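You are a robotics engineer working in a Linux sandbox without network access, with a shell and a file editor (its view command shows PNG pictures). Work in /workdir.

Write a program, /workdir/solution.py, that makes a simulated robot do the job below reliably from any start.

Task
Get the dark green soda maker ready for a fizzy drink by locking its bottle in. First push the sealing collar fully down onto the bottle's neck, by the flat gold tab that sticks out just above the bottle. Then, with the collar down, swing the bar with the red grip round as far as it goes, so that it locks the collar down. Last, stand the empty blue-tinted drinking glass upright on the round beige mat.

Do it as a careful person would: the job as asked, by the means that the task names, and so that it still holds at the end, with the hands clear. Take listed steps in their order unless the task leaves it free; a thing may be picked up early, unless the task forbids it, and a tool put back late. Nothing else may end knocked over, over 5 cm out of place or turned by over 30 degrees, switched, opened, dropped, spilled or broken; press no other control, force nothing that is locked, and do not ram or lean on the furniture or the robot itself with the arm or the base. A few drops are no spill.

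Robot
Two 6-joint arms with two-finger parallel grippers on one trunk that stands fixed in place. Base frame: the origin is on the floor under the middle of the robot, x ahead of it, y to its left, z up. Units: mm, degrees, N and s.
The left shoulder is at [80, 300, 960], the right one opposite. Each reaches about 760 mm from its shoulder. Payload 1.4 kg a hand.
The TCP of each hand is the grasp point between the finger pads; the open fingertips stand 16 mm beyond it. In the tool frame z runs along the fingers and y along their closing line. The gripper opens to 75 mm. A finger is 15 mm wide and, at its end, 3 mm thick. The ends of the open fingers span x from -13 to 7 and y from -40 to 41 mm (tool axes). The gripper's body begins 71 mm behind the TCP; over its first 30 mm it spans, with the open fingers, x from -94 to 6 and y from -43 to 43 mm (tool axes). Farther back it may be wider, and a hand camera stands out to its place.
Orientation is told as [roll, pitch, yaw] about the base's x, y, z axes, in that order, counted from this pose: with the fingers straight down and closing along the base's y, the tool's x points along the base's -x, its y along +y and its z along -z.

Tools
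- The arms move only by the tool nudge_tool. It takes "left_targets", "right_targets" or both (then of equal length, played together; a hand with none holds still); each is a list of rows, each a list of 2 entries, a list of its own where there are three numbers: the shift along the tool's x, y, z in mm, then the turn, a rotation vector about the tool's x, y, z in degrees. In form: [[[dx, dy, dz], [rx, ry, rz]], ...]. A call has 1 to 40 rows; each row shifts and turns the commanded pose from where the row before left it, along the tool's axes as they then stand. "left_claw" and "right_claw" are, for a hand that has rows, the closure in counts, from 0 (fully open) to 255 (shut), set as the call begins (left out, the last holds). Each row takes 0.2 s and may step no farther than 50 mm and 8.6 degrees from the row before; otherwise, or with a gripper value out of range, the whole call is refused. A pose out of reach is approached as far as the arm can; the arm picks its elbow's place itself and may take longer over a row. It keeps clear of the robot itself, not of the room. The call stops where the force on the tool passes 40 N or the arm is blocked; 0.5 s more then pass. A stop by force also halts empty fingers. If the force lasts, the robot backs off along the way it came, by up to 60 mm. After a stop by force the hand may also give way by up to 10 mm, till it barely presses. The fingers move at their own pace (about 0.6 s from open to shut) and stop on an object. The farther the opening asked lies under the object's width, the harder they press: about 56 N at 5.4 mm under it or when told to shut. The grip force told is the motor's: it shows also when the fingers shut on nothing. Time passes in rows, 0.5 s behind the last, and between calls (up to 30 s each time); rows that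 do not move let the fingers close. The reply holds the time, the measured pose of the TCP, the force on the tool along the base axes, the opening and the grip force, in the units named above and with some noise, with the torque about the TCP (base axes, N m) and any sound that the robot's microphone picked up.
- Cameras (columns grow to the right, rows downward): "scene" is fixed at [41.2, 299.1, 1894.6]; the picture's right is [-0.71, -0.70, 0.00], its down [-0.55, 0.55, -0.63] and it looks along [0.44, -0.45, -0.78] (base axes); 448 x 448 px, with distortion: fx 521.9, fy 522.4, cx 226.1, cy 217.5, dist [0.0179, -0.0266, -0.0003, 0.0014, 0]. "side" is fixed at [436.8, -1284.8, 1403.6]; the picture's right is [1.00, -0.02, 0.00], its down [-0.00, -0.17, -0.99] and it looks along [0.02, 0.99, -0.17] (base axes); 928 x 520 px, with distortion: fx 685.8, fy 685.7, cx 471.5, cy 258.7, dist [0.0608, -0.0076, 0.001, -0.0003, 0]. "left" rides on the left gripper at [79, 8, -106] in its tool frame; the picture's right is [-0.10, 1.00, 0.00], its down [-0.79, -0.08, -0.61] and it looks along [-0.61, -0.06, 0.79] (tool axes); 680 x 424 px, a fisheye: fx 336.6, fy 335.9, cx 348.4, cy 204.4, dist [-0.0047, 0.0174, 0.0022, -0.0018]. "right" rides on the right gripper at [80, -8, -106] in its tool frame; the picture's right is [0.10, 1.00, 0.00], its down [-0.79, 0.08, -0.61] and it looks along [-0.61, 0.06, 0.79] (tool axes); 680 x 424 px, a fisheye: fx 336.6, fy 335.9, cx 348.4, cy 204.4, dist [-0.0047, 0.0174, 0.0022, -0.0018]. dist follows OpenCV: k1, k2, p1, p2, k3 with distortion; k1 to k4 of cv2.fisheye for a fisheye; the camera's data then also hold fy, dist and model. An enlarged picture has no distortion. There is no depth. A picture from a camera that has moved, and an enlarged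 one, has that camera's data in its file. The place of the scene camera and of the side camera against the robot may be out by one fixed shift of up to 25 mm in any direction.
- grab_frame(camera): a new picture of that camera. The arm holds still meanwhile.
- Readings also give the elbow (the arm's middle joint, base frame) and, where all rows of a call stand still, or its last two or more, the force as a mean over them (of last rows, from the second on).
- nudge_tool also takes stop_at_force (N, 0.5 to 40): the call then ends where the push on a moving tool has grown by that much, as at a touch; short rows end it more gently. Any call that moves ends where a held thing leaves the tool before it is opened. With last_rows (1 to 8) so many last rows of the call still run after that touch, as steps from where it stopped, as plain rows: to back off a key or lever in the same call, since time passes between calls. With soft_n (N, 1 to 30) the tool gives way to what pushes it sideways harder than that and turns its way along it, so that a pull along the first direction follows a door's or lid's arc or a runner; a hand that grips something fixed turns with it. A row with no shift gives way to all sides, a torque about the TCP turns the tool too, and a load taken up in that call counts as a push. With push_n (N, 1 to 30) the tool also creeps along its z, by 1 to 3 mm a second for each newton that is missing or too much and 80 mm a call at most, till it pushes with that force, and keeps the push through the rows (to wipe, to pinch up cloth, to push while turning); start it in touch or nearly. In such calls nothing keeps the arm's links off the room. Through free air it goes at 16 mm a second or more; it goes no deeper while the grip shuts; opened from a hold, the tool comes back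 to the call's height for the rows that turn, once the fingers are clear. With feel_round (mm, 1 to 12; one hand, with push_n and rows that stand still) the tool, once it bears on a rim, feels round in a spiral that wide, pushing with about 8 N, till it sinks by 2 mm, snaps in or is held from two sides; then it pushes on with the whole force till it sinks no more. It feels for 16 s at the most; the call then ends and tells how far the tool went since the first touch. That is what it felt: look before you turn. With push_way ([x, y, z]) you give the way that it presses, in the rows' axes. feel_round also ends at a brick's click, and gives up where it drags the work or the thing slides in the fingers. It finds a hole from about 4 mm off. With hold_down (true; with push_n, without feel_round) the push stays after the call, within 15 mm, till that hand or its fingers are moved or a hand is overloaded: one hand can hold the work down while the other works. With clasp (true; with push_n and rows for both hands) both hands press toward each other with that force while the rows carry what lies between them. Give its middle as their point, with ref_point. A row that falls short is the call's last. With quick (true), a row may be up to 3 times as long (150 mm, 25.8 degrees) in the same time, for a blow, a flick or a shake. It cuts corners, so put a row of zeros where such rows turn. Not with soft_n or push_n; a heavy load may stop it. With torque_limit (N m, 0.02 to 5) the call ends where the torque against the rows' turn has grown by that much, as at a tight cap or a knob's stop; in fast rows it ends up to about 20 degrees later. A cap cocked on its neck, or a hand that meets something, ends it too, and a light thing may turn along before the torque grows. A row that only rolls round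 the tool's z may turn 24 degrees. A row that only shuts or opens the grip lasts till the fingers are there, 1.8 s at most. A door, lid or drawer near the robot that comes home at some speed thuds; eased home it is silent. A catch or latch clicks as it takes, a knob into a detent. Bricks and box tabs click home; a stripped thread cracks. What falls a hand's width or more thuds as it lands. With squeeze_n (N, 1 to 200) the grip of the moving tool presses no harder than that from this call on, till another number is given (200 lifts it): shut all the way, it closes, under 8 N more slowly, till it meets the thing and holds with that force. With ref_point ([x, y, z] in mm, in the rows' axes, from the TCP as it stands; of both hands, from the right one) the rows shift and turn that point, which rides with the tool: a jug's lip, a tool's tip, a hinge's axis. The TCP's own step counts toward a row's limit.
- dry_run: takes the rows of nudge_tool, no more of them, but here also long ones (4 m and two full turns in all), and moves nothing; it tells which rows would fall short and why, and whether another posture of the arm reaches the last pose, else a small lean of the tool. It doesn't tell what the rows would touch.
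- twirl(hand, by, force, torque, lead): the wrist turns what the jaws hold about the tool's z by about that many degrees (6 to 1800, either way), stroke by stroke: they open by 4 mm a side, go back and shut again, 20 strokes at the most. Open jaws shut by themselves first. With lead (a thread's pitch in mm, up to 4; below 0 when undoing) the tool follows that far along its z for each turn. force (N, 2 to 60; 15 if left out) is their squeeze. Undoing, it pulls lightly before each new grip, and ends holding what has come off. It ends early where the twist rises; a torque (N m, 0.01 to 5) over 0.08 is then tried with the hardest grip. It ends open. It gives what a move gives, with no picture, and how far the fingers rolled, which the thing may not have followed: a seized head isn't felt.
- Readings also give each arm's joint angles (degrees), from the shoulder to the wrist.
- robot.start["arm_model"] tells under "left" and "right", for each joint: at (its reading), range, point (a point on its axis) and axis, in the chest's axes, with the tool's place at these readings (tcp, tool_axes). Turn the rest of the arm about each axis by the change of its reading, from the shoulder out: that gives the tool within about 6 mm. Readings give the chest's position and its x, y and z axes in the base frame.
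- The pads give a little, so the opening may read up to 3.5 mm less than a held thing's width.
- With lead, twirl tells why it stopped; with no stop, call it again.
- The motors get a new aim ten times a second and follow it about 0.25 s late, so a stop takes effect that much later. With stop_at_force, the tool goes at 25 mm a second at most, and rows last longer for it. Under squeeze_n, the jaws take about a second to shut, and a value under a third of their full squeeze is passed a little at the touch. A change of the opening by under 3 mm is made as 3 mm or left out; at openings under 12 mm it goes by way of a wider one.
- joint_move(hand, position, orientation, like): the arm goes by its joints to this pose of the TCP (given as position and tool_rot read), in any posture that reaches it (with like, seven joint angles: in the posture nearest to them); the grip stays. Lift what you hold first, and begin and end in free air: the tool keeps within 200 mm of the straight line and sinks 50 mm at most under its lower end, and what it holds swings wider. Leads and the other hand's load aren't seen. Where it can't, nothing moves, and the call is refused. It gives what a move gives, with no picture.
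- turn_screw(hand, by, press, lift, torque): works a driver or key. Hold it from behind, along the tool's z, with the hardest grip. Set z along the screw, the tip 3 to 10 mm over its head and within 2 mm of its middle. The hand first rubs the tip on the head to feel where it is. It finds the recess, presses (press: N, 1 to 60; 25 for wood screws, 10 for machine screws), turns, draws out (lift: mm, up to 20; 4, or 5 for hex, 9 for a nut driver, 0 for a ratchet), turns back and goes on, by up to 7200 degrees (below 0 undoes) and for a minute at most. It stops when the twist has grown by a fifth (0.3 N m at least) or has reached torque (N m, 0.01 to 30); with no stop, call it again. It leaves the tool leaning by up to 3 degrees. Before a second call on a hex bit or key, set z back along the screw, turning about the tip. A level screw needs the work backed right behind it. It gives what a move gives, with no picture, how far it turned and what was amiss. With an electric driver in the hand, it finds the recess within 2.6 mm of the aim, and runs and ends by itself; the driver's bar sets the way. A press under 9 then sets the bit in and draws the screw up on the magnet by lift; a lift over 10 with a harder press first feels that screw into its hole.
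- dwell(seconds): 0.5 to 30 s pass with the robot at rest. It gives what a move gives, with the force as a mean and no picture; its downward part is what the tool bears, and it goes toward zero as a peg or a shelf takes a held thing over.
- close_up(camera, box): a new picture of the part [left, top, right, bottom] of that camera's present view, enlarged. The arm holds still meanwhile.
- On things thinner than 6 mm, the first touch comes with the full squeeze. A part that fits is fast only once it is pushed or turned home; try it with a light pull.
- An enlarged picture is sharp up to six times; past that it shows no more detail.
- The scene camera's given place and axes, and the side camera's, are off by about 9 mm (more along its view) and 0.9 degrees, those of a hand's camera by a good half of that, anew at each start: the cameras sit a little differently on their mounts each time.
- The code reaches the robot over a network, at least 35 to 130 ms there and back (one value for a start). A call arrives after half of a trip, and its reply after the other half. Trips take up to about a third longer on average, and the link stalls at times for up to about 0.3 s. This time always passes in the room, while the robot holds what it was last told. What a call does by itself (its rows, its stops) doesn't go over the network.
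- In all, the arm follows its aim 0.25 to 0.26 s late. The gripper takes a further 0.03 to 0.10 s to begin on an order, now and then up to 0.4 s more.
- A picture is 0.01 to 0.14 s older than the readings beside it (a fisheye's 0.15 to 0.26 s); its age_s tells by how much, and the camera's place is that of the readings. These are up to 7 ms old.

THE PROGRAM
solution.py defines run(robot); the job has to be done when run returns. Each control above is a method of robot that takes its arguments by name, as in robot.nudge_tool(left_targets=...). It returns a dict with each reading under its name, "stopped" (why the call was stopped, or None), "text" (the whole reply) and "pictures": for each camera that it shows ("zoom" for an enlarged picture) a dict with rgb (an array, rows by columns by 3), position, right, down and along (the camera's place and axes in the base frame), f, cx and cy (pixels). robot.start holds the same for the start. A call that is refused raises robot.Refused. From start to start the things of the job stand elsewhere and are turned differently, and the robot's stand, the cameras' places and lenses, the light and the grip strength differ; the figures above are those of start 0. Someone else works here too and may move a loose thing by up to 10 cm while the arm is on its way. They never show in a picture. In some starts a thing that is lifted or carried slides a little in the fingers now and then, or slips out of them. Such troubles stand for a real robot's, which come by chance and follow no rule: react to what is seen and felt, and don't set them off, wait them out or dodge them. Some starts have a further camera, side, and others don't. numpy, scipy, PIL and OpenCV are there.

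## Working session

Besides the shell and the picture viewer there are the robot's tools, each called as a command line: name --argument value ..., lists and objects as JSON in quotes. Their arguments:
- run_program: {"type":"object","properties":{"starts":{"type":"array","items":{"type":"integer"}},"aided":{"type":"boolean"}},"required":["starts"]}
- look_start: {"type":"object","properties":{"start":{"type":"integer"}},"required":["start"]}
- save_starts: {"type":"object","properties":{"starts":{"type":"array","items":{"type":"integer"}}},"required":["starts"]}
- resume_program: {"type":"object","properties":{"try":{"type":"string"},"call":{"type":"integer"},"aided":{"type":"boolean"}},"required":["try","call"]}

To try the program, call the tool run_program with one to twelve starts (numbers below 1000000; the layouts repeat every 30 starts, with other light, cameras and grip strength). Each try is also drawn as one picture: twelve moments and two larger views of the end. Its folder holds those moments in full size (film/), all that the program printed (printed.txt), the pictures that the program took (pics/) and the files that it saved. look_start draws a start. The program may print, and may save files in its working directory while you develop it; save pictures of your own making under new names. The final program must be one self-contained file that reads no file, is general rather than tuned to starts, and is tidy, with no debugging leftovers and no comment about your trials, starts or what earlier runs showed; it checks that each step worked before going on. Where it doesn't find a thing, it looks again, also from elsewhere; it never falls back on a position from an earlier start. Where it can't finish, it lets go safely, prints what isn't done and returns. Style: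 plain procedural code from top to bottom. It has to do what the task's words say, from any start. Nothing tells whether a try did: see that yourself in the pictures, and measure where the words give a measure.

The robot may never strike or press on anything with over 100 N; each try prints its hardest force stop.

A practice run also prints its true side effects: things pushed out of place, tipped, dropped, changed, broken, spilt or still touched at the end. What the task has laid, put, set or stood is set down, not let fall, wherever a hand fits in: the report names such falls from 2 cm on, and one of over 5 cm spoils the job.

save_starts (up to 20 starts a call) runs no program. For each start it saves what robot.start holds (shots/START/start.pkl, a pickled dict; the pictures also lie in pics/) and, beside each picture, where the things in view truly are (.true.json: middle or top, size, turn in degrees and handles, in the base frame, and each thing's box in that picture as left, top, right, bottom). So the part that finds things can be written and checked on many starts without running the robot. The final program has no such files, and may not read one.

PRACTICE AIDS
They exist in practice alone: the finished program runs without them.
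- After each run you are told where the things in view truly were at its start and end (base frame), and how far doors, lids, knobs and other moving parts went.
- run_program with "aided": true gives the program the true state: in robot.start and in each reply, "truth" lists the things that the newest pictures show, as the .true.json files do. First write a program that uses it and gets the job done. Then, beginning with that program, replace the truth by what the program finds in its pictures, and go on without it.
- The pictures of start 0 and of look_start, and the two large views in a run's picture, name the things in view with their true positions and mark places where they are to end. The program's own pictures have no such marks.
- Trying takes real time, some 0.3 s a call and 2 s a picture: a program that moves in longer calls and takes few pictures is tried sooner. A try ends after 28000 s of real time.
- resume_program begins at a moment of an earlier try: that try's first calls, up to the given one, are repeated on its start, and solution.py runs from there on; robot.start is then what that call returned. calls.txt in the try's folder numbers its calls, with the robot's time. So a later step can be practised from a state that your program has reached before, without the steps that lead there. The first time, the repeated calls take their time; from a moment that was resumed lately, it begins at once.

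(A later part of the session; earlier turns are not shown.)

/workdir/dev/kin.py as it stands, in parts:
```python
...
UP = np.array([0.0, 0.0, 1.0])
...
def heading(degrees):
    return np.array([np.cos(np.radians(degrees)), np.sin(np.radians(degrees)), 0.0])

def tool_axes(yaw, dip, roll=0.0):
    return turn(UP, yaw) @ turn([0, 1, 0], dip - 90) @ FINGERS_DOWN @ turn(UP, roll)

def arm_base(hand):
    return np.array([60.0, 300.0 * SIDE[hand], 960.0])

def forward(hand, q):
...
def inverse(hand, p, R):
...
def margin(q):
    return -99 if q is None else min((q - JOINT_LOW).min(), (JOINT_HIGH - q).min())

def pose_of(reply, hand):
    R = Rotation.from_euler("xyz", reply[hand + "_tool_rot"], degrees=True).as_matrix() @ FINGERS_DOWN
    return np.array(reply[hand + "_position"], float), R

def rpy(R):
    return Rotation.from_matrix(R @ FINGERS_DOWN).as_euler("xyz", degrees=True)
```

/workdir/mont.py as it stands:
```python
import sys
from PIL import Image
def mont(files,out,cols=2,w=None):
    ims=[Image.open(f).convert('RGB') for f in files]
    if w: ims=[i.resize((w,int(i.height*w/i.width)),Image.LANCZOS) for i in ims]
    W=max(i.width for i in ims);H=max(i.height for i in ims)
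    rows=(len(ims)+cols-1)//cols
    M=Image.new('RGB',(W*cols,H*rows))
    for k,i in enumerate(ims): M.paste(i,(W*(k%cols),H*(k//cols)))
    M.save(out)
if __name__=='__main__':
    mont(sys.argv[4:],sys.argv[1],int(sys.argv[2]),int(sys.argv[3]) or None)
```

```bash
cd /workdir; cat > dev/exp_lib.py <<'E'

np.set_printoptions(precision=1,suppress=True,linewidth=170)
CMD={}
def TR(o): return {t['name']:t for t in o['truth']}
def show(o,h,tag=''):
    p,R=pose_of(o,h); T=TR(o) if 'truth' in o else {}
    e=p-CMD[h][0]; er=np.degrees(Rotation.from_matrix(R@CMD[h][1].T).as_rotvec())
    extra=[l for l in o['text'].split('\n') if not l.startswith(('left_','right_','time_s','chest')) and 'joints allow' not in l]
    print(tag,o['time_s'],h[0],p,'err',e,er,'F',o[h+'_contact_force'],'w',o[h+'_grip_width'],'col',T.get('soda maker sealing collar',{}).get('now'),'bar',T.get('soda maker lock bar',{}).get('now'),extra)
def jm(robot,h,p,R):
    o=robot.joint_move(hand=h,position=[float(v) for v in p],orientation=[float(v) for v in rpy(R)]); CMD[h]=(np.array(p,float),R); return o
def rows_to(h,p,R,step=25,ang=6):
    p0,R0=CMD[h]; p=np.array(p,float)
    rv=Rotation.from_matrix(R0.T@R).as_rotvec()
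    n=int(max(1,np.ceil(np.linalg.norm(p-p0)/step),np.ceil(np.degrees(np.linalg.norm(rv))/ang)))
    rows=[]
    for k in range(n):
        Rk=R0@Rotation.from_rotvec(rv*k/n).as_matrix()
        rows.append([(Rk.T@(p-p0)/n).tolist(),np.degrees(rv/n).tolist()])
    CMD[h]=(p,R)
    return rows
def go(robot,h,p,R=None,step=25,still=0,claw=None,**kw):
    rows=rows_to(h,p,CMD[h][1] if R is None else R,step)+[[[0,0,0],[0,0,0]]]*still
    if claw is not None: kw[h+'_claw']=claw
    return robot.nudge_tool(**{h+'_targets':rows},**kw)
def zoom(robot,cam,X,s):
    p=robot.start['pictures'][cam]; H,W=p['rgb'].shape[:2]
    d=X-p['position']; z=d@p['along']; u=p['cx']+p['f']*(d@p['right'])/z; v=p['cy']+p['f']*(d@p['down'])/z
    r=s*p['f']/z
    return robot.close_up(camera=cam,box=[int(max(0,u-r)),int(max(0,v-r)),int(min(W,u+r)),int(min(H,v+r))])
E
cat > dev/e1.py <<'E'
def run(robot):
    T=TR(robot.start); h='left'
    tab=np.array(T['soda maker sealing collar']['handles'][0])
    R=tool_axes(-22,20)
    show(jm(robot,h,tab+[-150,60,30],R),h,'jm')
    robot.grab_frame(camera=h)
    show(go(robot,h,tab+[-60,20,35],claw=255),h); robot.grab_frame(camera=h)
    show(go(robot,h,tab+[-5,4,35]),h); robot.grab_frame(camera=h)
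    zoom(robot,'side',tab+[-100,0,0],150)
    for z in range(30,-26,-4):
        show(go(robot,h,tab+[-5,4,z],still=2),h,z)
    robot.grab_frame(camera=h);zoom(robot,'side',tab+[-30,0,0],80)
    for z in range(-18,50,8):
        show(go(robot,h,tab+[-5,4,z],still=2),h,z)
    for k in range(3): show(robot.dwell(seconds=3),h)
E
cat dev/kin.py dev/exp_lib.py dev/e1.py > solution.py
```

```text
(no output)
```

run_program --starts '[0]' --aided true

```text
start 0: the program ran to its end; ended at 44 s after 35 calls; force stops 0; side effects: soda maker collar was not taken as far as it goes; soda maker lock was not taken as far as it goes; picture: runs/004_start0/film.png
truly, at the start (base frame, mm): soda maker sealing collar middle [611.0, 100.0, 1187.0], slid to 0.3 (shut 0.0, open 8.0); soda maker lock bar middle [624.0, 41.0, 1194.0], turned to 0.0 degrees (shut 0.0, open 40.0); water glass middle [557.0, 224.0, 988.0], turned 16.0 degrees; round table mat middle [507.0, -129.0, 937.0], turned 95.0 degrees; back ring switch middle [472.0, 335.0, 944.0], turned to -8.0 degrees (shut -8.0, open 8.0); back ring plus button middle [473.0, 367.0, 941.0], slid to -0.0 (shut 0.0, open 2.0); back ring minus button middle [473.0, 427.0, 941.0], slid to -0.0 (shut 0.0, open 2.0); front ring plus button middle [473.0, 517.0, 941.0], slid to -0.0 (shut 0.0, open 2.0); front ring minus button middle [473.0, 577.0, 941.0], slid to -0.0 (shut 0.0, open 2.0); front ring switch middle [472.0, 609.0, 944.0], turned to -8.0 degrees (shut -8.0, open 8.0); soda bottle middle [630.0, 100.0, 1062.0], turned -90.0 degrees; cutlery drawer middle [533.0, 440.0, 756.0], slid to 0.0 (shut 0.0, open 377.0); soda maker middle [673.0, 100.0, 1092.0], turned -90.0 degrees; soda maker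 gas button middle [640.0, 100.0, 1253.0], slid to -0.0 (shut 0.0, open 2.0)
truly, at the end (base frame, mm): soda maker sealing collar middle [611.0, 100.0, 1187.0], slid to 0.3 (shut 0.0, open 8.0); soda maker lock bar middle [624.0, 41.0, 1194.0], turned to 0.0 degrees (shut 0.0, open 40.0); water glass middle [557.0, 224.0, 988.0], turned 16.0 degrees; round table mat middle [507.0, -129.0, 937.0], turned 95.0 degrees; soda maker gas button middle [640.0, 100.0, 1254.0], slid to -0.0 (shut 0.0, open 2.0); soda maker middle [673.0, 100.0, 1092.0], turned -90.0 degrees; soda bottle middle [630.0, 100.0, 1062.0], turned -90.0 degrees; coffee capsule lid middle [709.0, -250.0, 1161.0], turned to -0.0 degrees (shut 0.0, open 92.0); back ring switch middle [472.0, 335.0, 944.0], turned to -8.0 degrees (shut -8.0, open 8.0); capsule coffee machine plug middle [956.0, 14.0, 1227.0], turned -90.0 degrees; back ring plus button middle [473.0, 367.0, 941.0], slid to -0.0 (shut 0.0, open 2.0); kitchen paper roll middle [898.0, 20.0, 1477.0], turned 180.0 degrees; small hanging pot middle [898.0, 288.0, 1488.0], turned -90.0 degrees; hanging roll holder middle [898.0, 20.0, 1528.0], turned -90.0 degrees; espresso button middle [826.0, -214.0, 1135.0], slid to -0.0 (shut 0.0, open 2.0); red funnel middle [898.0, 288.0, 1416.0], turned -90.0 degrees
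truly, parts that move: soda maker sealing collar slides from 0 (shut) to 8 (open) mm: 0.3 at the start, 0.3 to 0.3 on the way, 0.3 at the end; soda maker lock bar turns from 0 (shut) to 40 (open) degrees: 0 at the start, 0 to 0 on the way, 0 at the end; back ring switch turns from -8 (shut) to 8 (open) degrees: -8 at the start, -8 to -8 on the way, -8 at the end; back ring plus button slides from 0 (shut) to 2 (open) mm: -0 at the start, -0 to -0 on the way, -0 at the end; back ring minus button slides from 0 (shut) to 2 (open) mm: -0 at the start, -0 to -0 on the way, -0 at the end; front ring plus button slides from 0 (shut) to 2 (open) mm: -0 at the start, -0 to -0 on the way, -0 at the end; front ring minus button slides from 0 (shut) to 2 (open) mm: -0 at the start, -0 to -0 on the way, -0 at the end; front ring switch turns from -8 (shut) to 8 (open) degrees: -8 at the start, -8 to -8 on the way, -8 at the end
rr [ 1.3 -1.8 -6.1] [0.2 1.  0.1] F [2.6, -0.4, 2.7] w 0.0 col 0.3 bar 0.0 []
10 11.8 l [ 556.7  102.3 1192.9] err [ 1.7 -1.7 -6.1] [0.2 1.  0.2] F [4.4, -2.8, 4.0] w 0.0 col 0.3 bar 0.0 []
6 13.0 l [ 557.3  102.  1191.7] err [ 2.3 -2.  -3.3] [-0.   0.5  0.2] F [3.5, -2.4, 3.4] w 0.0 col 0.3 bar 0.0 []
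2 14.3 l [ 557.1  102.2 1191.3] err [ 2.1 -1.8  0.3] [-0.2 -0.   0.2] F [4.4, -1.7, 4.0] w 0.0 col 0.3 bar 0.0 []
-2 15.5 l [ 557.9  101.6 1190.9] err [ 2.9 -2.4  3.9] [-0.5 -0.7  0.1] F [4.7, -2.3, 4.3] w 0.0 col 0.3 bar 0.0 []
-6 16.7 l [ 557.9  101.8 1190.6] err [ 2.9 -2.2  7.6] [-0.7 -1.2  0.1] F [4.1, -2.6, 3.4] w 0.0 col 0.3 bar 0.0 []
-10 18.0 l [ 558.2  101.8 1190.3] err [ 3.2 -2.2 11.3] [-1.  -1.9  0.1] F [2.0, -1.2, 3.0] w 0.0 col 0.3 bar 0.0 []
-14 19.2 l [ 559.3  101.1 1190. ] err [ 4.3 -2.9 15. ] [-1.2 -2.5  0.2] F [4.1, -2.0, 3.8] w 0.0 col 0.3 bar 0.0 []
-18 20.4 l [ 559.6  100.9 1189.6] err [ 4.6 -3.1 18.6] [-1.5 -3.2  0.1] F [3.3, -2.4, 4.7] w 0.0 col 0.3 bar 0.0 []
-22 21.7 l [ 560.   100.9 1189.1] err [ 5.  -3.1 22.1] [-1.8 -3.8  0.1] F [4.1, -1.6, 6.0] w 0.0 col 0.3 bar 0.0 []
-18 23.2 l [ 559.7  101.5 1189.3] err [ 4.7 -2.5 18.3] [-1.6 -3.5  0.2] F [-0.6, -0.2, -1.1] w 0.0 col 0.3 bar 0.0 []
-10 24.4 l [ 555.5  103.2 1190. ] err [ 0.5 -0.8 11. ] [-1.  -2.   0.1] F [-3.8, 2.3, -3.0] w 0.0 col 0.3 bar 0.0 []
-2 25.7 l [ 554.1  103.7 1190.9] err [-0.9 -0.3  3.9] [-0.4 -0.6  0.2] F [-3.8, 1.5, -3.8] w 0.0 col 0.3 bar 0.0 []
6 26.9 l [ 553.8  103.9 1196.8] err [-1.2 -0.1  1.8] [-0.3 -0.3  0.2] F [-4.9, 1.6, -3.4] w 0.0 col 0.3 bar 0.0 []
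14 28.1 l [ 553.3  104.1 1204.8] err [-1.7  0.1  1.8] [-0.3 -0.3  0.2] F [-4.5, 2.2, -3.8] w 0.0 col 0.3 bar 0.0 []
22 29.4 l [ 553.2  104.1 1212.7] err [-1.8  0.1  1.7] [-0.3 -0.3  0.1] F [-4.0, 0.8, -5.0] w 0.0 col 0.3 bar 0.0 []
30 30.6 l [ 553.9  103.8 1220.8] err [-1.1 -0.2  1.8] [-0.3 -0.3  0.1] F [-4.5, 1.6, -4.9] w 0.0 col 0.3 bar 0.0 []
38 31.8 l [ 553.3  103.6 1229. ] err [-1.7 -0.4  2. ] [-0.3 -0.3  0.1] F [-4.8, 1.9, -4.8] w 0.0 col 0.3 bar 0.0 []
46 33.1 l [ 553.5  104.1 1237.7] err [-1.5  0.1  2.7] [-0.3 -0.3  0.1] F [-4.5, 1.6, -5.8] w 0.0 col 0.3 bar 0.0 []
 36.7 l [ 553.5  104.1 1237.7] err [-1.5  0.1  2.7] [-0.3 -0.3  0.1] F [-5.2, 0.8, -5.2] w 0.0 col 0.3 bar 0.0 []
 40.3 l [ 553.5  104.1 1237.7] err [-1.5  0.1  2.7] [-0.3 -0.3  0.1] F [-4.4, 1.6, -4.1] w 0.0 col 0.3 bar 0.0 []
 44.0 l [ 553.5  104.1 1237.7] err [-1.5  0.1  2.7] [-0.3 -0.3  0.1] F [-4.7, 2.1, -5.6] w 0.0 col 0.3 bar 0.0 []
```

```bash
cd /workdir; head -9 runs/004_start0/printed.txt; ls runs/004_start0/pics/*.png; python3 mont.py pics/m.png 2 680 $(ls runs/004_start0/pics/*.png | grep -v 000_)
```

```text
jm 1.1 l [ 410.2  157.7 1221.1] err [ 0.2 -2.3  2.1] [-0.8 -0.5 -0.5] F [0.1, 0.5, 2.6] w 74.9 col 0.3 bar 0.0 []
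 2.7 l [ 497.7  120.8 1223.5] err [-2.3  0.8 -0.5] [-0.2  0.2  0.1] F [-6.1, 2.2, -7.5] w 0.0 col 0.3 bar 0.0 []
 4.1 l [ 552.7  103.3 1226.9] err [-2.3 -0.7  2.9] [-0.3 -0.2  0.2] F [-9.1, 2.8, -8.4] w 0.0 col 0.3 bar 0.0 []
30 5.6 l [ 554.6  102.3 1218.1] err [-0.4 -1.7 -0.9] [-0.   0.4  0.2] F [1.6, -1.2, 2.6] w 0.0 col 0.3 bar 0.0 []
26 6.8 l [ 557.   102.4 1207.8] err [ 2.  -1.6 -7.2] [0.2 1.2 0.2] F [4.8, -2.2, 3.4] w 0.0 col 0.3 bar 0.0 []
22 8.1 l [ 556.4  102.3 1205.1] err [ 1.4 -1.7 -5.9] [0.2 1.  0.2] F [4.5, -2.0, 4.3] w 0.0 col 0.3 bar 0.0 []
18 9.3 l [ 556.9  102.  1200.3] err [ 1.9 -2.  -6.7] [0.2 1.1 0.1] F [4.4, -2.2, 4.0] w 0.0 col 0.3 bar 0.0 []
14 10.6 l [ 556.3  102.2 1196.9] err [ 1.3 -1.8 -6.1] [0.2 1.  0.1] F [2.6, -0.4, 2.7] w 0.0 col 0.3 bar 0.0 []
10 11.8 l [ 556.7  102.3 1192.9] err [ 1.7 -1.7 -6.1] [0.2 1.  0.2] F [4.4, -2.8, 4.0] w 0.0 col 0.3 bar 0.0 []
runs/004_start0/pics/000_left.png
runs/004_start0/pics/000_right.png
runs/004_start0/pics/000_scene.png
runs/004_start0/pics/000_side.png
runs/004_start0/pics/002_left.png
runs/004_start0/pics/004_left.png
runs/004_start0/pics/006_left.png
runs/004_start0/pics/007_zoom.png
runs/004_start0/pics/025_left.png
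runs/004_start0/pics/026_zoom.png
```

View /workdir/pics/m.png

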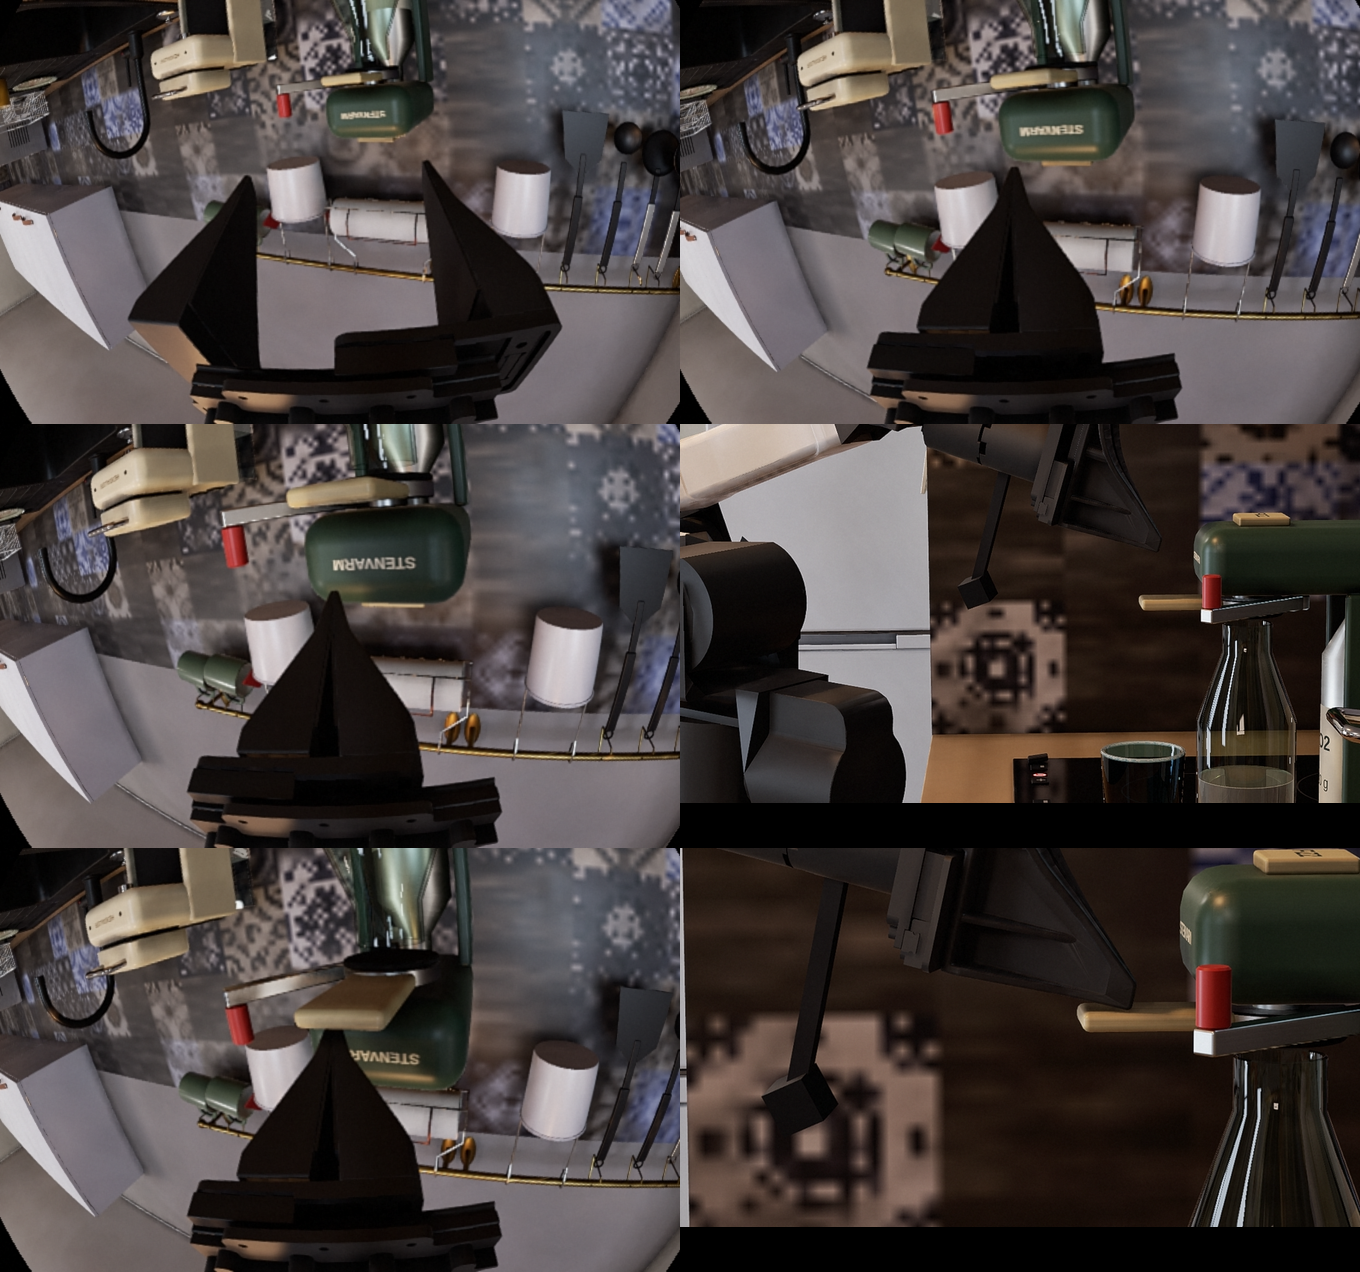

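```bash
cd /workdir; cat > dev/e1.py <<'E'
def run(robot):
    T=TR(robot.start); h='left'
    tab=np.array(T['soda maker sealing collar']['handles'][0])
    R=tool_axes(-22,25)
    show(jm(robot,h,tab+[-150,60,30],R),h,'jm')
    show(go(robot,h,tab+[-10,4,25],claw=255),h)
    for z in range(10,-130,-10):
        o=go(robot,h,tab+[-10,4,z],still=2); show(o,h,z)
        if TR(o)['soda maker sealing collar']['now']>7.9: break
    robot.grab_frame(camera=h);zoom(robot,'side',tab+[-30,0,0],80)
    for z in range(z,30,15):
        show(go(robot,h,tab+[-10,4,z],still=2),h,z)
    for k in range(2): show(robot.dwell(seconds=3),h)
    show(go(robot,h,tab+[-10,4,5],still=2),h)
    for f in (8,15,25):
        o=go(robot,h,CMD[h][0],still=10,push_n=f,push_way=(R.T@-UP).tolist(),hold_down=True); show(o,h,f)
        show(robot.dwell(seconds=1),h)
    robot.grab_frame(camera=h);zoom(robot,'side',tab+[-30,0,0],80)
    show(go(robot,h,tab+[-10,4,10],still=2),h)
    show(go(robot,h,tab+[-10,4,40],still=2),h)
E
cat dev/kin.py dev/exp_lib.py dev/e1.py > solution.py
```

```text
(no output)
```

run_program --starts '[0]' --aided true

```text
start 0: the program ran to its end; ended at 58 s after 41 calls; force stops 0; side effects: soda maker collar is still touched; soda maker lock was not taken as far as it goes; picture: runs/005_start0/film.png
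truly, at the start (base frame, mm): soda maker sealing collar middle [611.0, 100.0, 1187.0], slid to 0.3 (shut 0.0, open 8.0); soda maker lock bar middle [624.0, 41.0, 1194.0], turned to 0.0 degrees (shut 0.0, open 40.0); water glass middle [557.0, 224.0, 988.0], turned 16.0 degrees; round table mat middle [507.0, -129.0, 937.0], turned 95.0 degrees; back ring switch middle [472.0, 335.0, 944.0], turned to -8.0 degrees (shut -8.0, open 8.0); back ring plus button middle [473.0, 367.0, 941.0], slid to -0.0 (shut 0.0, open 2.0); back ring minus button middle [473.0, 427.0, 941.0], slid to -0.0 (shut 0.0, open 2.0); front ring plus button middle [473.0, 517.0, 941.0], slid to -0.0 (shut 0.0, open 2.0); front ring minus button middle [473.0, 577.0, 941.0], slid to -0.0 (shut 0.0, open 2.0); front ring switch middle [472.0, 609.0, 944.0], turned to -8.0 degrees (shut -8.0, open 8.0); soda bottle middle [630.0, 100.0, 1062.0], turned -90.0 degrees; cutlery drawer middle [533.0, 440.0, 756.0], slid to 0.0 (shut 0.0, open 377.0); soda maker middle [673.0, 100.0, 1092.0], turned -90.0 degrees; soda maker gas button middle [640.0, 100.0, 1253.0], slid to -0.0 (shut 0.0, open 2.0)
truly, at the end (base frame, mm): soda maker sealing collar middle [611.0, 100.0, 1179.0], slid to 8.0 (shut 0.0, open 8.0); soda maker lock bar middle [624.0, 41.0, 1194.0], turned to 0.0 degrees (shut 0.0, open 40.0); water glass middle [557.0, 224.0, 988.0], turned 16.0 degrees; round table mat middle [507.0, -129.0, 937.0], turned 95.0 degrees; soda maker gas button middle [640.0, 100.0, 1253.0], slid to -0.0 (shut 0.0, open 2.0); soda maker middle [673.0, 100.0, 1092.0], turned -90.0 degrees; soda bottle middle [630.0, 100.0, 1062.0], turned -90.0 degrees; back ring switch middle [472.0, 335.0, 944.0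], turned to -8.0 degrees (shut -8.0, open 8.0); coffee capsule lid middle [709.0, -250.0, 1161.0], turned to -0.0 degrees (shut 0.0, open 92.0); back ring plus button middle [473.0, 367.0, 941.0], slid to -0.0 (shut 0.0, open 2.0); capsule coffee machine plug middle [956.0, 14.0, 1227.0], turned -90.0 degrees; espresso button middle [826.0, -214.0, 1135.0], slid to -0.0 (shut 0.0, open 2.0); capsule coffee machine cord middle [903.0, -27.0, 1003.0]; back ring minus button middle [473.0, 427.0, 941.0], slid to -0.0 (shut 0.0, open 2.0); capsule coffee machine middle [788.0, -250.0, 1042.0], turned -90.0 degrees; long coffee button middle [826.0, -250.0, 1135.0], slid to -0.0 (shut 0.0, open 2.0)
truly, parts that move: soda maker sealing collar slides from 0 (shut) to 8 (open) mm: 0.3 at the start, 0.3 to 8 on the way, 8 at the end; soda maker lock bar turns from 0 (shut) to 40 (open) degrees: 0 at the start, 0 to 0 on the way, 0 at the end; back ring switch turns from -8 (shut) to 8 (open) degrees: -8 at the start, -8 to -8 on the way, -8 at the end; back ring plus button slides from 0 (shut) to 2 (open) mm: -0 at the start, -0 to -0 on the way, -0 at the end; back ring minus button slides from 0 (shut) to 2 (open) mm: -0 at the start, -0 to -0 on the way, -0 at the end; front ring plus button slides from 0 (shut) to 2 (open) mm: -0 at the start, -0 to -0 on the way, -0 at the end; front ring minus button slides from 0 (shut) to 2 (open) mm: -0 at the start, -0 to -0 on the way, -0 at the end; front ring switch turns from -8 (shut) to 8 (open) degrees: -8 at the start, -8 to -8 on the way, -8 at the end
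col 0.9 bar 0.0 []
-120 21.9 l [ 569.7   95.7 1179.9] err [ 19.7  -8.3 110.9] [ -7.9 -19.    0.1] F [3.0, -2.2, 10.6] w 0.0 col 0.9 bar 0.0 []
-105 23.1 l [ 567.9   96.3 1181.2] err [17.9 -7.7 97.2] [ -7.2 -17.3   0.1] F [0.6, -1.4, 6.9] w 0.0 col 1.0 bar 0.0 []
-90 24.4 l [ 562.6   98.9 1183.6] err [12.6 -5.1 84.6] [ -6.1 -14.7   0.1] F [-2.2, 0.4, 4.9] w 0.0 col 1.0 bar 0.0 []
-75 25.6 l [ 560.5   99.5 1185.1] err [10.5 -4.5 71.1] [ -5.2 -12.6   0.1] F [-2.4, 0.9, 3.0] w 0.0 col 1.0 bar 0.0 []
-60 26.9 l [ 558.3  100.3 1186.4] err [ 8.3 -3.7 57.4] [ -4.3 -10.2   0.1] F [-2.0, 0.3, 2.4] w 0.0 col 1.0 bar 0.0 []
-45 28.1 l [ 555.6  101.8 1187.5] err [ 5.6 -2.2 43.5] [-3.4 -8.   0.1] F [-3.0, 1.6, 1.3] w 0.0 col 1.1 bar 0.0 []
-30 29.3 l [ 553.2  102.6 1189. ] err [ 3.2 -1.4 30. ] [-2.4 -5.5  0.1] F [-3.0, 0.3, -1.3] w 0.0 col 1.1 bar 0.0 []
-15 30.6 l [ 550.9  103.3 1190.2] err [ 0.9 -0.7 16.2] [-1.4 -3.1  0.1] F [-3.8, 1.7, -2.8] w 0.0 col 1.1 bar 0.0 []
0 31.8 l [ 549.   104.2 1191.5] err [-1.   0.2  2.5] [-0.5 -0.8  0.1] F [-4.7, 1.1, -4.5] w 0.0 col 1.1 bar 0.0 []
15 33.0 l [ 548.1  104.5 1207.2] err [-1.9  0.5  3.2] [-0.5 -0.7  0.1] F [-6.0, 1.8, -5.3] w 0.0 col 1.1 bar 0.0 []
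 36.7 l [ 548.1  104.5 1207.2] err [-1.9  0.5  3.2] [-0.5 -0.7  0.1] F [-5.2, 2.9, -5.2] w 0.0 col 1.1 bar 0.0 []
 40.3 l [ 548.1  104.5 1207.2] err [-1.9  0.5  3.2] [-0.5 -0.7  0.1] F [-5.3, 1.5, -4.9] w 0.0 col 1.1 bar 0.0 []
 41.5 l [ 552.  103. 1192.] err [ 2. -1. -2.] [-0.2 -0.   0.1] F [4.3, -1.7, 5.1] w 0.0 col 1.3 bar 0.0 []
8 44.4 l [ 556.3  100.8 1189.1] err [ 6.3 -3.2 -4.9] [-2.2 -5.1  0.1] F [5.0, -2.2, 6.1] w 0.0 col 1.3 bar 0.0 []
 46.0 l [ 557.4  100.8 1188.4] err [ 7.4 -3.2 -5.6] [-2.9 -6.7  0.1] F [6.6, -2.9, 8.5] w 0.0 col 1.3 bar 0.0 []
15 48.8 l [ 564.4   97.6 1183.8] err [ 14.4  -6.4 -10.2] [ -5.9 -14.1   0.1] F [2.4, -1.6, 9.2] w 0.0 col 1.4 bar 0.0 []
 50.5 l [ 566.8   96.9 1182. ] err [ 16.8  -7.1 -12. ] [ -6.7 -16.2   0.1] F [4.2, -2.8, 11.4] w 0.0 col 1.4 bar 0.0 []
25 53.3 l [ 571.6   94.7 1173. ] err [ 21.6  -9.3 -21. ] [ -9.8 -24.3  -0. ] F [-1.5, 0.4, 14.7] w 0.0 col 8.0 bar 0.0 ['heard: click']
 54.9 l [ 572.3   94.1 1172.3] err [ 22.3  -9.9 -21.7] [-10.6 -26.4  -0. ] F [-4.4, 1.0, 14.6] w 0.0 col 8.0 bar 0.0 []
 56.4 l [ 571.9   94.1 1172.8] err [ 21.9  -9.9 -26.2] [-10.5 -26.3  -0. ] F [-5.0, 1.8, 13.1] w 0.0 col 8.0 bar 0.0 []
 57.9 l [ 570.6   94.5 1172.6] err [ 20.6  -9.5 -56.4] [ -8.7 -21.9  -0. ] F [-0.4, 0.3, 10.1] w 0.0 col 8.0 bar 0.0 []
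```

```bash
cd /workdir; d=$(ls -d runs/* | tail -1); head -12 $d/printed.txt; python3 mont.py pics/m.png 2 600 $(ls $d/pics/*.png | grep -v 000_)
```

```text
jm 1.1 l [ 410.   158.5 1225.1] err [ 0.  -1.5  6.1] [-1.  -1.3 -0.3] F [-2.4, 1.8, -2.2] w 74.9 col 0.3 bar 0.0 []
 3.1 l [ 547.9  103.5 1217.3] err [-2.1 -0.5  3.3] [-0.5 -0.5  0.2] F [-8.4, 2.9, -9.2] w 0.0 col 0.3 bar 0.0 []
10 4.3 l [ 552.4  101.9 1193.7] err [ 2.4 -2.1 -5.3] [-0.1  0.5  0.2] F [5.1, -3.1, 4.7] w 0.0 col 0.6 bar 0.0 []
0 5.6 l [ 552.4  101.9 1192.5] err [ 2.4 -2.1  3.5] [-0.6 -0.7  0.2] F [4.3, -1.5, 5.4] w 0.0 col 0.6 bar 0.0 []
-10 6.8 l [ 553.2  101.8 1191.3] err [ 3.2 -2.2 12.3] [-1.2 -2.3  0.3] F [4.0, -2.2, 4.9] w 0.0 col 0.6 bar 0.0 []
-20 8.0 l [ 554.3  101.5 1190.5] err [ 4.3 -2.5 21.5] [-1.8 -4.   0.1] F [4.1, -2.3, 6.2] w 0.0 col 0.6 bar 0.0 []
-30 9.3 l [ 556.   100.7 1189.7] err [ 6.  -3.3 30.7] [-2.4 -5.5  0.1] F [2.9, -1.3, 5.1] w 0.0 col 0.6 bar 0.0 []
-40 10.5 l [ 556.9  100.  1188.7] err [ 6.9 -4.  39.7] [-3.1 -7.1  0.1] F [3.0, -1.5, 5.8] w 0.0 col 0.6 bar 0.0 []
-50 11.8 l [ 558.7   99.5 1187.7] err [ 8.7 -4.5 48.7] [-3.7 -8.5  0.1] F [2.3, -0.9, 6.2] w 0.0 col 0.6 bar 0.0 []
-60 13.0 l [ 560.3   99.1 1186.6] err [10.3 -4.9 57.6] [ -4.3 -10.2   0.2] F [3.7, -1.0, 7.5] w 0.0 col 0.7 bar 0.0 []
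-70 14.2 l [ 562.5   98.2 1185.8] err [12.5 -5.8 66.8] [ -5.  -11.8   0.1] F [2.3, -2.0, 7.8] w 0.0 col 0.7 bar 0.0 []
-80 15.5 l [ 563.9   97.8 1185. ] err [13.9 -6.2 76. ] [ -5.6 -13.3   0.1] F [2.6, -1.9, 7.9] w 0.0 col 0.7 bar 0.0 []
```

```bash
cd /workdir; cat >> dev/exp_lib.py <<'E'
def jac(h,q,pt):
    f=lambda q:(lambda p,R,_:p+R@pt)(*forward(h,q))
    return np.array([(f(q+d*0.01)-f(q-d*0.01))/np.radians(0.02) for d in np.eye(6)]).T/1000
def qerr(o,h):
    a=inverse(h,*pose_of(o,h)); b=inverse(h,*CMD[h])
    return a,(b-a if a is not None and b is not None else None)
KP=np.array([80,80,80,6,6,6.])
E
cat > dev/e1.py <<'E'
def run(robot):
    T=TR(robot.start)
    tab=np.array(T['soda maker sealing collar']['handles'][0])
    h='left' if tab[1]>=0 else 'right'
    d=tab-arm_base(h); yaw=np.degrees(np.arctan2(d[1],d[0]))
    R=tool_axes(yaw,8)
    p0,R0=pose_of(robot.start,h)
    if p0[2]<1000: jm(robot,h,p0+[-30,0,130],R0)
    jm(robot,h,tab-150*heading(yaw)+[0,0,30],R)
    c=tab-10*heading(yaw)
    go(robot,h,c+[0,0,35],claw=255)
    o=go(robot,h,c+[0,0,-5]); show(o,h)
    q0=inverse(h,c+[0,0,0],R); J=jac(h,q0,np.array([7,0,14.]))
    print(q0,J[2]*1000)
    for f in range(2,31,2):
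        q=q0+np.degrees(J.T@(-f*UP)/KP)
        if margin(q)<0: print('limit'); break
        p,Rq,_=forward(h,q)
        o=go(robot,h,p,Rq,still=2); a,e=qerr(o,h)
        print(f,o[h+'_position'],a,e,o[h+'_contact_force'],TR(o)['soda maker sealing collar']['now'],o.get('heard'))
        if TR(o)['soda maker sealing collar']['now']>7.9: break
    show(go(robot,h,c,R),h)
    show(go(robot,h,c+[0,0,35],R),h)
    show(robot.dwell(seconds=5),h)
    print('\n'*3000)
E
cat dev/kin.py dev/exp_lib.py dev/e1.py > solution.py
```

```text
(no output)
```

run_program --starts '[0,22]' --aided true

```text
start 0: the program ran to its end; ended at 20 s after 11 calls; force stops 0; side effects: soda maker lock was not taken as far as it goes; picture: runs/006_start0/film.png
truly, at the start (base frame, mm): soda maker sealing collar middle [611.0, 100.0, 1187.0], slid to 0.3 (shut 0.0, open 8.0); soda maker lock bar middle [624.0, 41.0, 1194.0], turned to 0.0 degrees (shut 0.0, open 40.0); water glass middle [557.0, 224.0, 988.0], turned 16.0 degrees; round table mat middle [507.0, -129.0, 937.0], turned 95.0 degrees; back ring switch middle [472.0, 335.0, 944.0], turned to -8.0 degrees (shut -8.0, open 8.0); back ring plus button middle [473.0, 367.0, 941.0], slid to -0.0 (shut 0.0, open 2.0); back ring minus button middle [473.0, 427.0, 941.0], slid to -0.0 (shut 0.0, open 2.0); front ring plus button middle [473.0, 517.0, 941.0], slid to -0.0 (shut 0.0, open 2.0); front ring minus button middle [473.0, 577.0, 941.0], slid to -0.0 (shut 0.0, open 2.0); front ring switch middle [472.0, 609.0, 944.0], turned to -8.0 degrees (shut -8.0, open 8.0); soda bottle middle [630.0, 100.0, 1062.0], turned -90.0 degrees; cutlery drawer middle [533.0, 440.0, 756.0], slid to 0.0 (shut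 0.0, open 377.0); soda maker middle [673.0, 100.0, 1092.0], turned -90.0 degrees; soda maker gas button middle [640.0, 100.0, 1253.0], slid to -0.0 (shut 0.0, open 2.0)
truly, at the end (base frame, mm): soda maker sealing collar middle [611.0, 100.0, 1179.0], slid to 8.0 (shut 0.0, open 8.0); soda maker lock bar middle [624.0, 41.0, 1194.0], turned to 0.0 degrees (shut 0.0, open 40.0); water glass middle [557.0, 224.0, 988.0], turned 16.0 degrees; round table mat middle [507.0, -129.0, 937.0], turned 95.0 degrees; soda maker gas button middle [640.0, 100.0, 1254.0], slid to -0.0 (shut 0.0, open 2.0); soda maker middle [673.0, 100.0, 1092.0], turned -90.0 degrees; soda bottle middle [630.0, 100.0, 1062.0], turned -90.0 degrees; back ring switch middle [472.0, 335.0, 944.0], turned to -8.0 degrees (shut -8.0, open 8.0); coffee capsule lid middle [709.0, -250.0, 1161.0], turned to -0.0 degrees (shut 0.0, open 92.0); back ring plus button middle [473.0, 367.0, 941.0], slid to -0.0 (shut 0.0, open 2.0); capsule coffee machine plug middle [956.0, 14.0, 1227.0], turned -90.0 degrees; kitchen paper roll middle [898.0, 20.0, 1477.0], turned 180.0 degrees; espresso button middle [826.0, -214.0, 1135.0], slid to -0.0 (shut 0.0, open 2.0); small hanging pot middle [898.0, 288.0, 1488.0], turned -90.0 degrees; hanging roll holder middle [898.0, 20.0, 1528.0], turned -90.0 degrees; back ring minus button middle [473.0, 427.0, 941.0], slid to -0.0 (shut 0.0, open 2.0)
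truly, parts that move: soda maker sealing collar slides from 0 (shut) to 8 (open) mm: 0.3 at the start, 0.3 to 8 on the way, 8 at the end; soda maker lock bar turns from 0 (shut) to 40 (open) degrees: 0 at the start, 0 to 0 on the way, 0 at the end; back ring switch turns from -8 (shut) to 8 (open) degrees: -8 at the start, -8 to -8 on the way, -8 at the end; back ring plus button slides from 0 (shut) to 2 (open) mm: -0 at the start, -0 to -0 on the way, -0 at the end; back ring minus button slides from 0 (shut) to 2 (open) mm: -0 at the start, -0 to -0 on the way, -0 at the end; front ring plus button slides from 0 (shut) to 2 (open) mm: -0 at the start, -0 to -0 on the way, -0 at the end; front ring minus button slides from 0 (shut) to 2 (open) mm: -0 at the start, -0 to -0 on the way, -0 at the end; front ring switch turns from -8 (shut) to 8 (open) degrees: -8 at the start, -8 to -8 on the way, -8 at the end

start 22: the program ran to its end; ended at 19 s after 11 calls; force stops 0; side effects: soda maker lock was not taken as far as it goes; picture: runs/006_start22/film.png
truly, at the start (base frame, mm): soda maker sealing collar middle [561.0, -50.0, 1187.0], slid to 0.3 (shut 0.0, open 8.0); soda maker lock bar middle [574.0, -109.0, 1194.0], turned to 0.0 degrees (shut 0.0, open 40.0); water glass middle [441.0, 71.0, 988.0], turned -63.0 degrees; round table mat middle [566.0, -213.0, 937.0], turned 3.0 degrees; back ring minus button middle [423.0, 277.0, 941.0], slid to -0.0 (shut 0.0, open 2.0); front ring plus button middle [423.0, 367.0, 941.0], slid to -0.0 (shut 0.0, open 2.0); back ring plus button middle [423.0, 217.0, 941.0], slid to -0.0 (shut 0.0, open 2.0); back ring switch middle [422.0, 185.0, 944.0], turned to -8.0 degrees (shut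 -8.0, open 8.0); front ring minus button middle [423.0, 427.0, 941.0], slid to -0.0 (shut 0.0, open 2.0); front ring switch middle [422.0, 459.0, 944.0], turned to -8.0 degrees (shut -8.0, open 8.0); cutlery drawer middle [483.0, 290.0, 756.0], slid to 0.0 (shut 0.0, open 377.0); soda bottle middle [580.0, -50.0, 1062.0], turned -90.0 degrees; coffee capsule lid middle [659.0, -400.0, 1161.0], turned to -0.0 degrees (shut 0.0, open 92.0)
truly, at the end (base frame, mm): soda maker sealing collar middle [561.0, -50.0, 1179.0], slid to 8.0 (shut 0.0, open 8.0); soda maker lock bar middle [574.0, -109.0, 1194.0], turned to 0.0 degrees (shut 0.0, open 40.0); water glass middle [441.0, 71.0, 988.0], turned -63.0 degrees; round table mat middle [566.0, -213.0, 937.0], turned 3.0 degrees; soda maker gas button middle [590.0, -50.0, 1253.0], slid to -0.0 (shut 0.0, open 2.0); back ring minus button middle [423.0, 277.0, 941.0], slid to -0.0 (shut 0.0, open 2.0); front ring plus button middle [423.0, 367.0, 941.0], slid to -0.0 (shut 0.0, open 2.0); back ring plus button middle [423.0, 217.0, 941.0], slid to -0.0 (shut 0.0, open 2.0); back ring switch middle [422.0, 185.0, 944.0], turned to -8.0 degrees (shut -8.0, open 8.0); front ring minus button middle [423.0, 427.0, 941.0], slid to -0.0 (shut 0.0, open 2.0); soda maker middle [623.0, -50.0, 1092.0], turned -90.0 degrees; soda bottle middle [580.0, -50.0, 1062.0], turned -90.0 degrees; front ring switch middle [422.0, 459.0, 944.0], turned to -8.0 degrees (shut -8.0, open 8.0); cutlery drawer middle [483.0, 290.0, 756.0], slid to 0.0 (shut 0.0, open 377.0); coffee capsule lid middle [659.0, -400.0, 1161.0], turned to -0.0 degrees (shut 0.0, open 92.0); capsule coffee machine plug middle [906.0, -136.0, 1227.0], turned -90.0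 degrees
truly, parts that move: soda maker sealing collar slides from 0 (shut) to 8 (open) mm: 0.3 at the start, 0.3 to 8 on the way, 8 at the end; soda maker lock bar turns from 0 (shut) to 40 (open) degrees: 0 at the start, 0 to 0 on the way, 0 at the end; back ring minus button slides from 0 (shut) to 2 (open) mm: -0 at the start, -0 to -0 on the way, -0 at the end; front ring plus button slides from 0 (shut) to 2 (open) mm: -0 at the start, -0 to -0 on the way, -0 at the end; back ring plus button slides from 0 (shut) to 2 (open) mm: -0 at the start, -0 to -0 on the way, -0 at the end; back ring switch turns from -8 (shut) to 8 (open) degrees: -8 at the start, -8 to -8 on the way, -8 at the end; front ring minus button slides from 0 (shut) to 2 (open) mm: -0 at the start, -0 to -0 on the way, -0 at the end; front ring switch turns from -8 (shut) to 8 (open) degrees: -8 at the start, -8 to -8 on the way, -8 at the end
```

```bash
cd /workdir; for d in $(ls -d runs/* | tail -2); do grep . $d/printed.txt; done
```

```text
 4.1 l [ 552.7  102.  1186.4] err [ 2.  -1.7  2.4] [-0.7 -0.3  0.3] F [4.7, -3.0, 3.9] w 0.0 col 1.0 bar 0.0 []
[-21.8   6.1  87.7   4.2   0.    0. ] [   0.  -521.4 -493.1 -244.7    0.     0. ]
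2 [550.9, 102.7, 1185.5] [-21.9   6.4  87.8   4.4   0.1  -0.3] [ 0.1  0.5  0.6  4.5 -0.1  0.3] [1.5, -1.1, 4.1] 1.0 None
4 [550.6, 103.2, 1184.6] [-21.9   6.4  87.6   4.9   0.2  -0.1] [ 0.1  1.2  1.5  8.6 -0.2  0.1] [1.7, -0.8, 5.1] 1.0 None
6 [546.3, 104.9, 1183.5] [-21.9   5.9  87.2   6.9   0.3   0.1] [ 0.1  2.5  2.5 11.3 -0.3 -0.1] [0.2, -0.9, 7.3] 1.1 None
8 [545.1, 105.0, 1181.5] [-22.    6.   86.9   8.    0.3   0.1] [ 0.2  3.2  3.6 14.9 -0.3 -0.1] [2.0, 0.1, 8.7] 1.1 None
10 [541.3, 107.0, 1174.4] [-21.9   5.8  86.8  10.4   0.3   0.1] [ 0.1  4.   4.4 17.2 -0.3 -0.1] [0.1, -1.6, 11.0] 8.0 click
 13.3 l [ 548.7  103.9 1185.7] err [-2.   0.2 -3.3] [-0.   0.7  0. ] F [-5.6, 1.9, -3.3] w 0.0 col 8.0 bar 0.0 []
 14.4 l [ 548.6  103.9 1226.1] err [-2.1  0.2  2.1] [-0.4 -0.4  0. ] F [-5.8, 2.7, -7.1] w 0.0 col 8.0 bar 0.0 []
 20.0 l [ 548.6  103.9 1226.2] err [-2.1  0.2  2.2] [-0.4 -0.4  0. ] F [-4.8, 1.2, -3.6] w 0.0 col 8.0 bar 0.0 []
 4.3 r [ 503.   -53.2 1191. ] err [1.7 1.7 7. ] [ 0.5 -1.1 -0. ] F [3.6, 2.2, 4.8] w 0.0 col 0.7 bar 0.0 []
[29.1  0.9 93.2  3.8 -0.  -0. ] [   0.  -497.7 -493.4 -244.7    0.     0. ]
2 [501.7, -54.2, 1190.0] [29.2  0.9 93.4  3.3 -0.2 -0.2] [-0.1  0.7  0.6  5.2  0.2  0.2] [1.1, 1.4, 2.4] 0.7 None
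4 [501.0, -54.9, 1189.1] [29.1  1.  92.9  4.4 -0.1 -0.2] [-0.1  1.3  1.8  8.7  0.1  0.2] [1.6, 0.4, 4.1] 0.7 None
6 [497.9, -56.2, 1187.3] [29.3  0.7 92.5  6.1 -0.4 -0.3] [-0.2  2.3  2.8 11.7  0.4  0.3] [0.5, 1.3, 6.9] 0.8 None
8 [496.4, -57.5, 1185.7] [29.2  0.6 92.4  7.1 -0.2 -0.4] [-0.1  3.2  3.6 15.4  0.2  0.4] [0.6, 1.6, 8.3] 0.8 None
10 [492.3, -59.5, 1178.5] [29.1  0.4 92.1  9.9 -0.1 -0.3] [-0.1  4.   4.7 17.4  0.1  0.3] [0.6, 0.9, 12.0] 8.0 click
 12.9 r [ 498.1  -55.2 1188.7] err [-3.2 -0.3 -0.3] [-0.   0.3  0.1] F [-4.4, -1.9, -4.0] w 0.0 col 8.0 bar 0.0 []
 13.9 r [ 499.4  -54.7 1224.3] err [-1.9  0.2  0.3] [ 0.3 -0.2  0.1] F [-6.1, -3.7, -7.5] w 0.0 col 8.0 bar 0.0 []
 19.5 r [ 500.2  -55.  1224. ] err [-1.1 -0.1  0. ] [ 0.3 -0.2  0.1] F [-3.4, -1.7, -3.9] w 0.0 col 8.0 bar 0.0 []
```

```bash
cd /workdir; cat >> dev/exp_lib.py <<'E'
import pickle
LOG=[]
def snap(robot,o,h,tag):
    g=robot.grab_frame(camera=h)
    LOG.append(dict(tag=tag,hand=h,pic=g['pictures'][h],reply={k:v for k,v in o.items() if k not in('pictures',)}))
def zsnap(robot,o,cam,X,s,tag):
    g=zoom(robot,cam,X,s)
    LOG.append(dict(tag=tag,hand=cam,pic=g['pictures']['zoom'],reply={k:v for k,v in o.items() if k not in('pictures',)}))
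def dump(): pickle.dump(LOG,open('log.pkl','wb')); print('\n'*3000)
KP=np.array([80,80,80,10,10,10.])
E
cat > dev/e1.py <<'E'
def run(robot):
    T=TR(robot.start)
    tab=np.array(T['soda maker sealing collar']['handles'][0]); G=np.array(T['water glass']['centre']); M=np.array(T['round table mat']['centre'])
    h='right'
    for cam in('scene','side'):
        zsnap(robot,robot.start,cam,tab+[70,-20,20],110,'maker'); zsnap(robot,robot.start,cam,G,80,'glass')
    P=np.array([330,-560,1280.])
    jm(robot,h,[400,-400,1200],tool_axes(0,10))
    for roll in (0,90):
        R=tool_axes(0,0,roll)
        o=jm(robot,h,P,R); show(o,h)
        for claw in (0,255):
            o=go(robot,h,P,claw=claw,still=4)
            zsnap(robot,o,'side',P+R@[-20,0,-120],110,'hand'); zsnap(robot,o,'side',P+R@[-35,0,-40],65,'finger'); snap(robot,o,h,'fingers')
    for yaw,dip,off in ((30,20,[-120,-110,30]),(30,12,[-40,-115,25]),(38,12,[-70,-50,40]),(20,40,[-200,-150,0])):
        o=jm(robot,h,tab+off,tool_axes(yaw,dip)); o=go(robot,h,tab+off,claw=0,still=3); show(o,h); snap(robot,o,h,'maker')
    for dip,back,up in ((60,100,130),(45,50,110),(20,100,110)):
        o=jm(robot,h,M-back*heading(20)+up*UP,tool_axes(20,dip)); show(o,h); snap(robot,o,h,'mat')
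    jm(robot,h,[237,-462,1035],tool_axes(0,85))
    h='left'; G[2]=935
    for dip,back,up in ((60,170,180),(50,60,160),(50,0,150),(40,150,140),(20,150,85),(20,80,85),(20,45,85)):
        o=go(robot,h,G-back*heading(-8)+up*UP,tool_axes(-8,dip)) if h in CMD else jm(robot,h,G-back*heading(-8)+up*UP,tool_axes(-8,dip)); show(o,h); snap(robot,o,h,'glass')
    o=go(robot,h,G+85*UP,step=8); show(o,h); snap(robot,o,h,'glass'); print(TR(o)['water glass'])
    o=go(robot,h,G+85*UP,claw=255,squeeze_n=15,still=6); show(o,h); print(TR(o)['water glass'])
    o=go(robot,h,G+115*UP,step=8); show(o,h); snap(robot,o,h,'glass');print(TR(o)['water glass']); zsnap(robot,o,'side',G+[-50,0,80],110,'held')
    o=go(robot,h,G+85*UP,step=5); show(o,h); print(TR(o)['water glass'])
    o=go(robot,h,G+85*UP,claw=0,still=4); show(o,h); print(TR(o)['water glass'])
    o=go(robot,h,G+85*UP-80*heading(-8),step=8); show(o,h); print(TR(o)['water glass'])
    dump()
E
cat dev/kin.py dev/exp_lib.py dev/e1.py > solution.py
```

```text
(no output)
```

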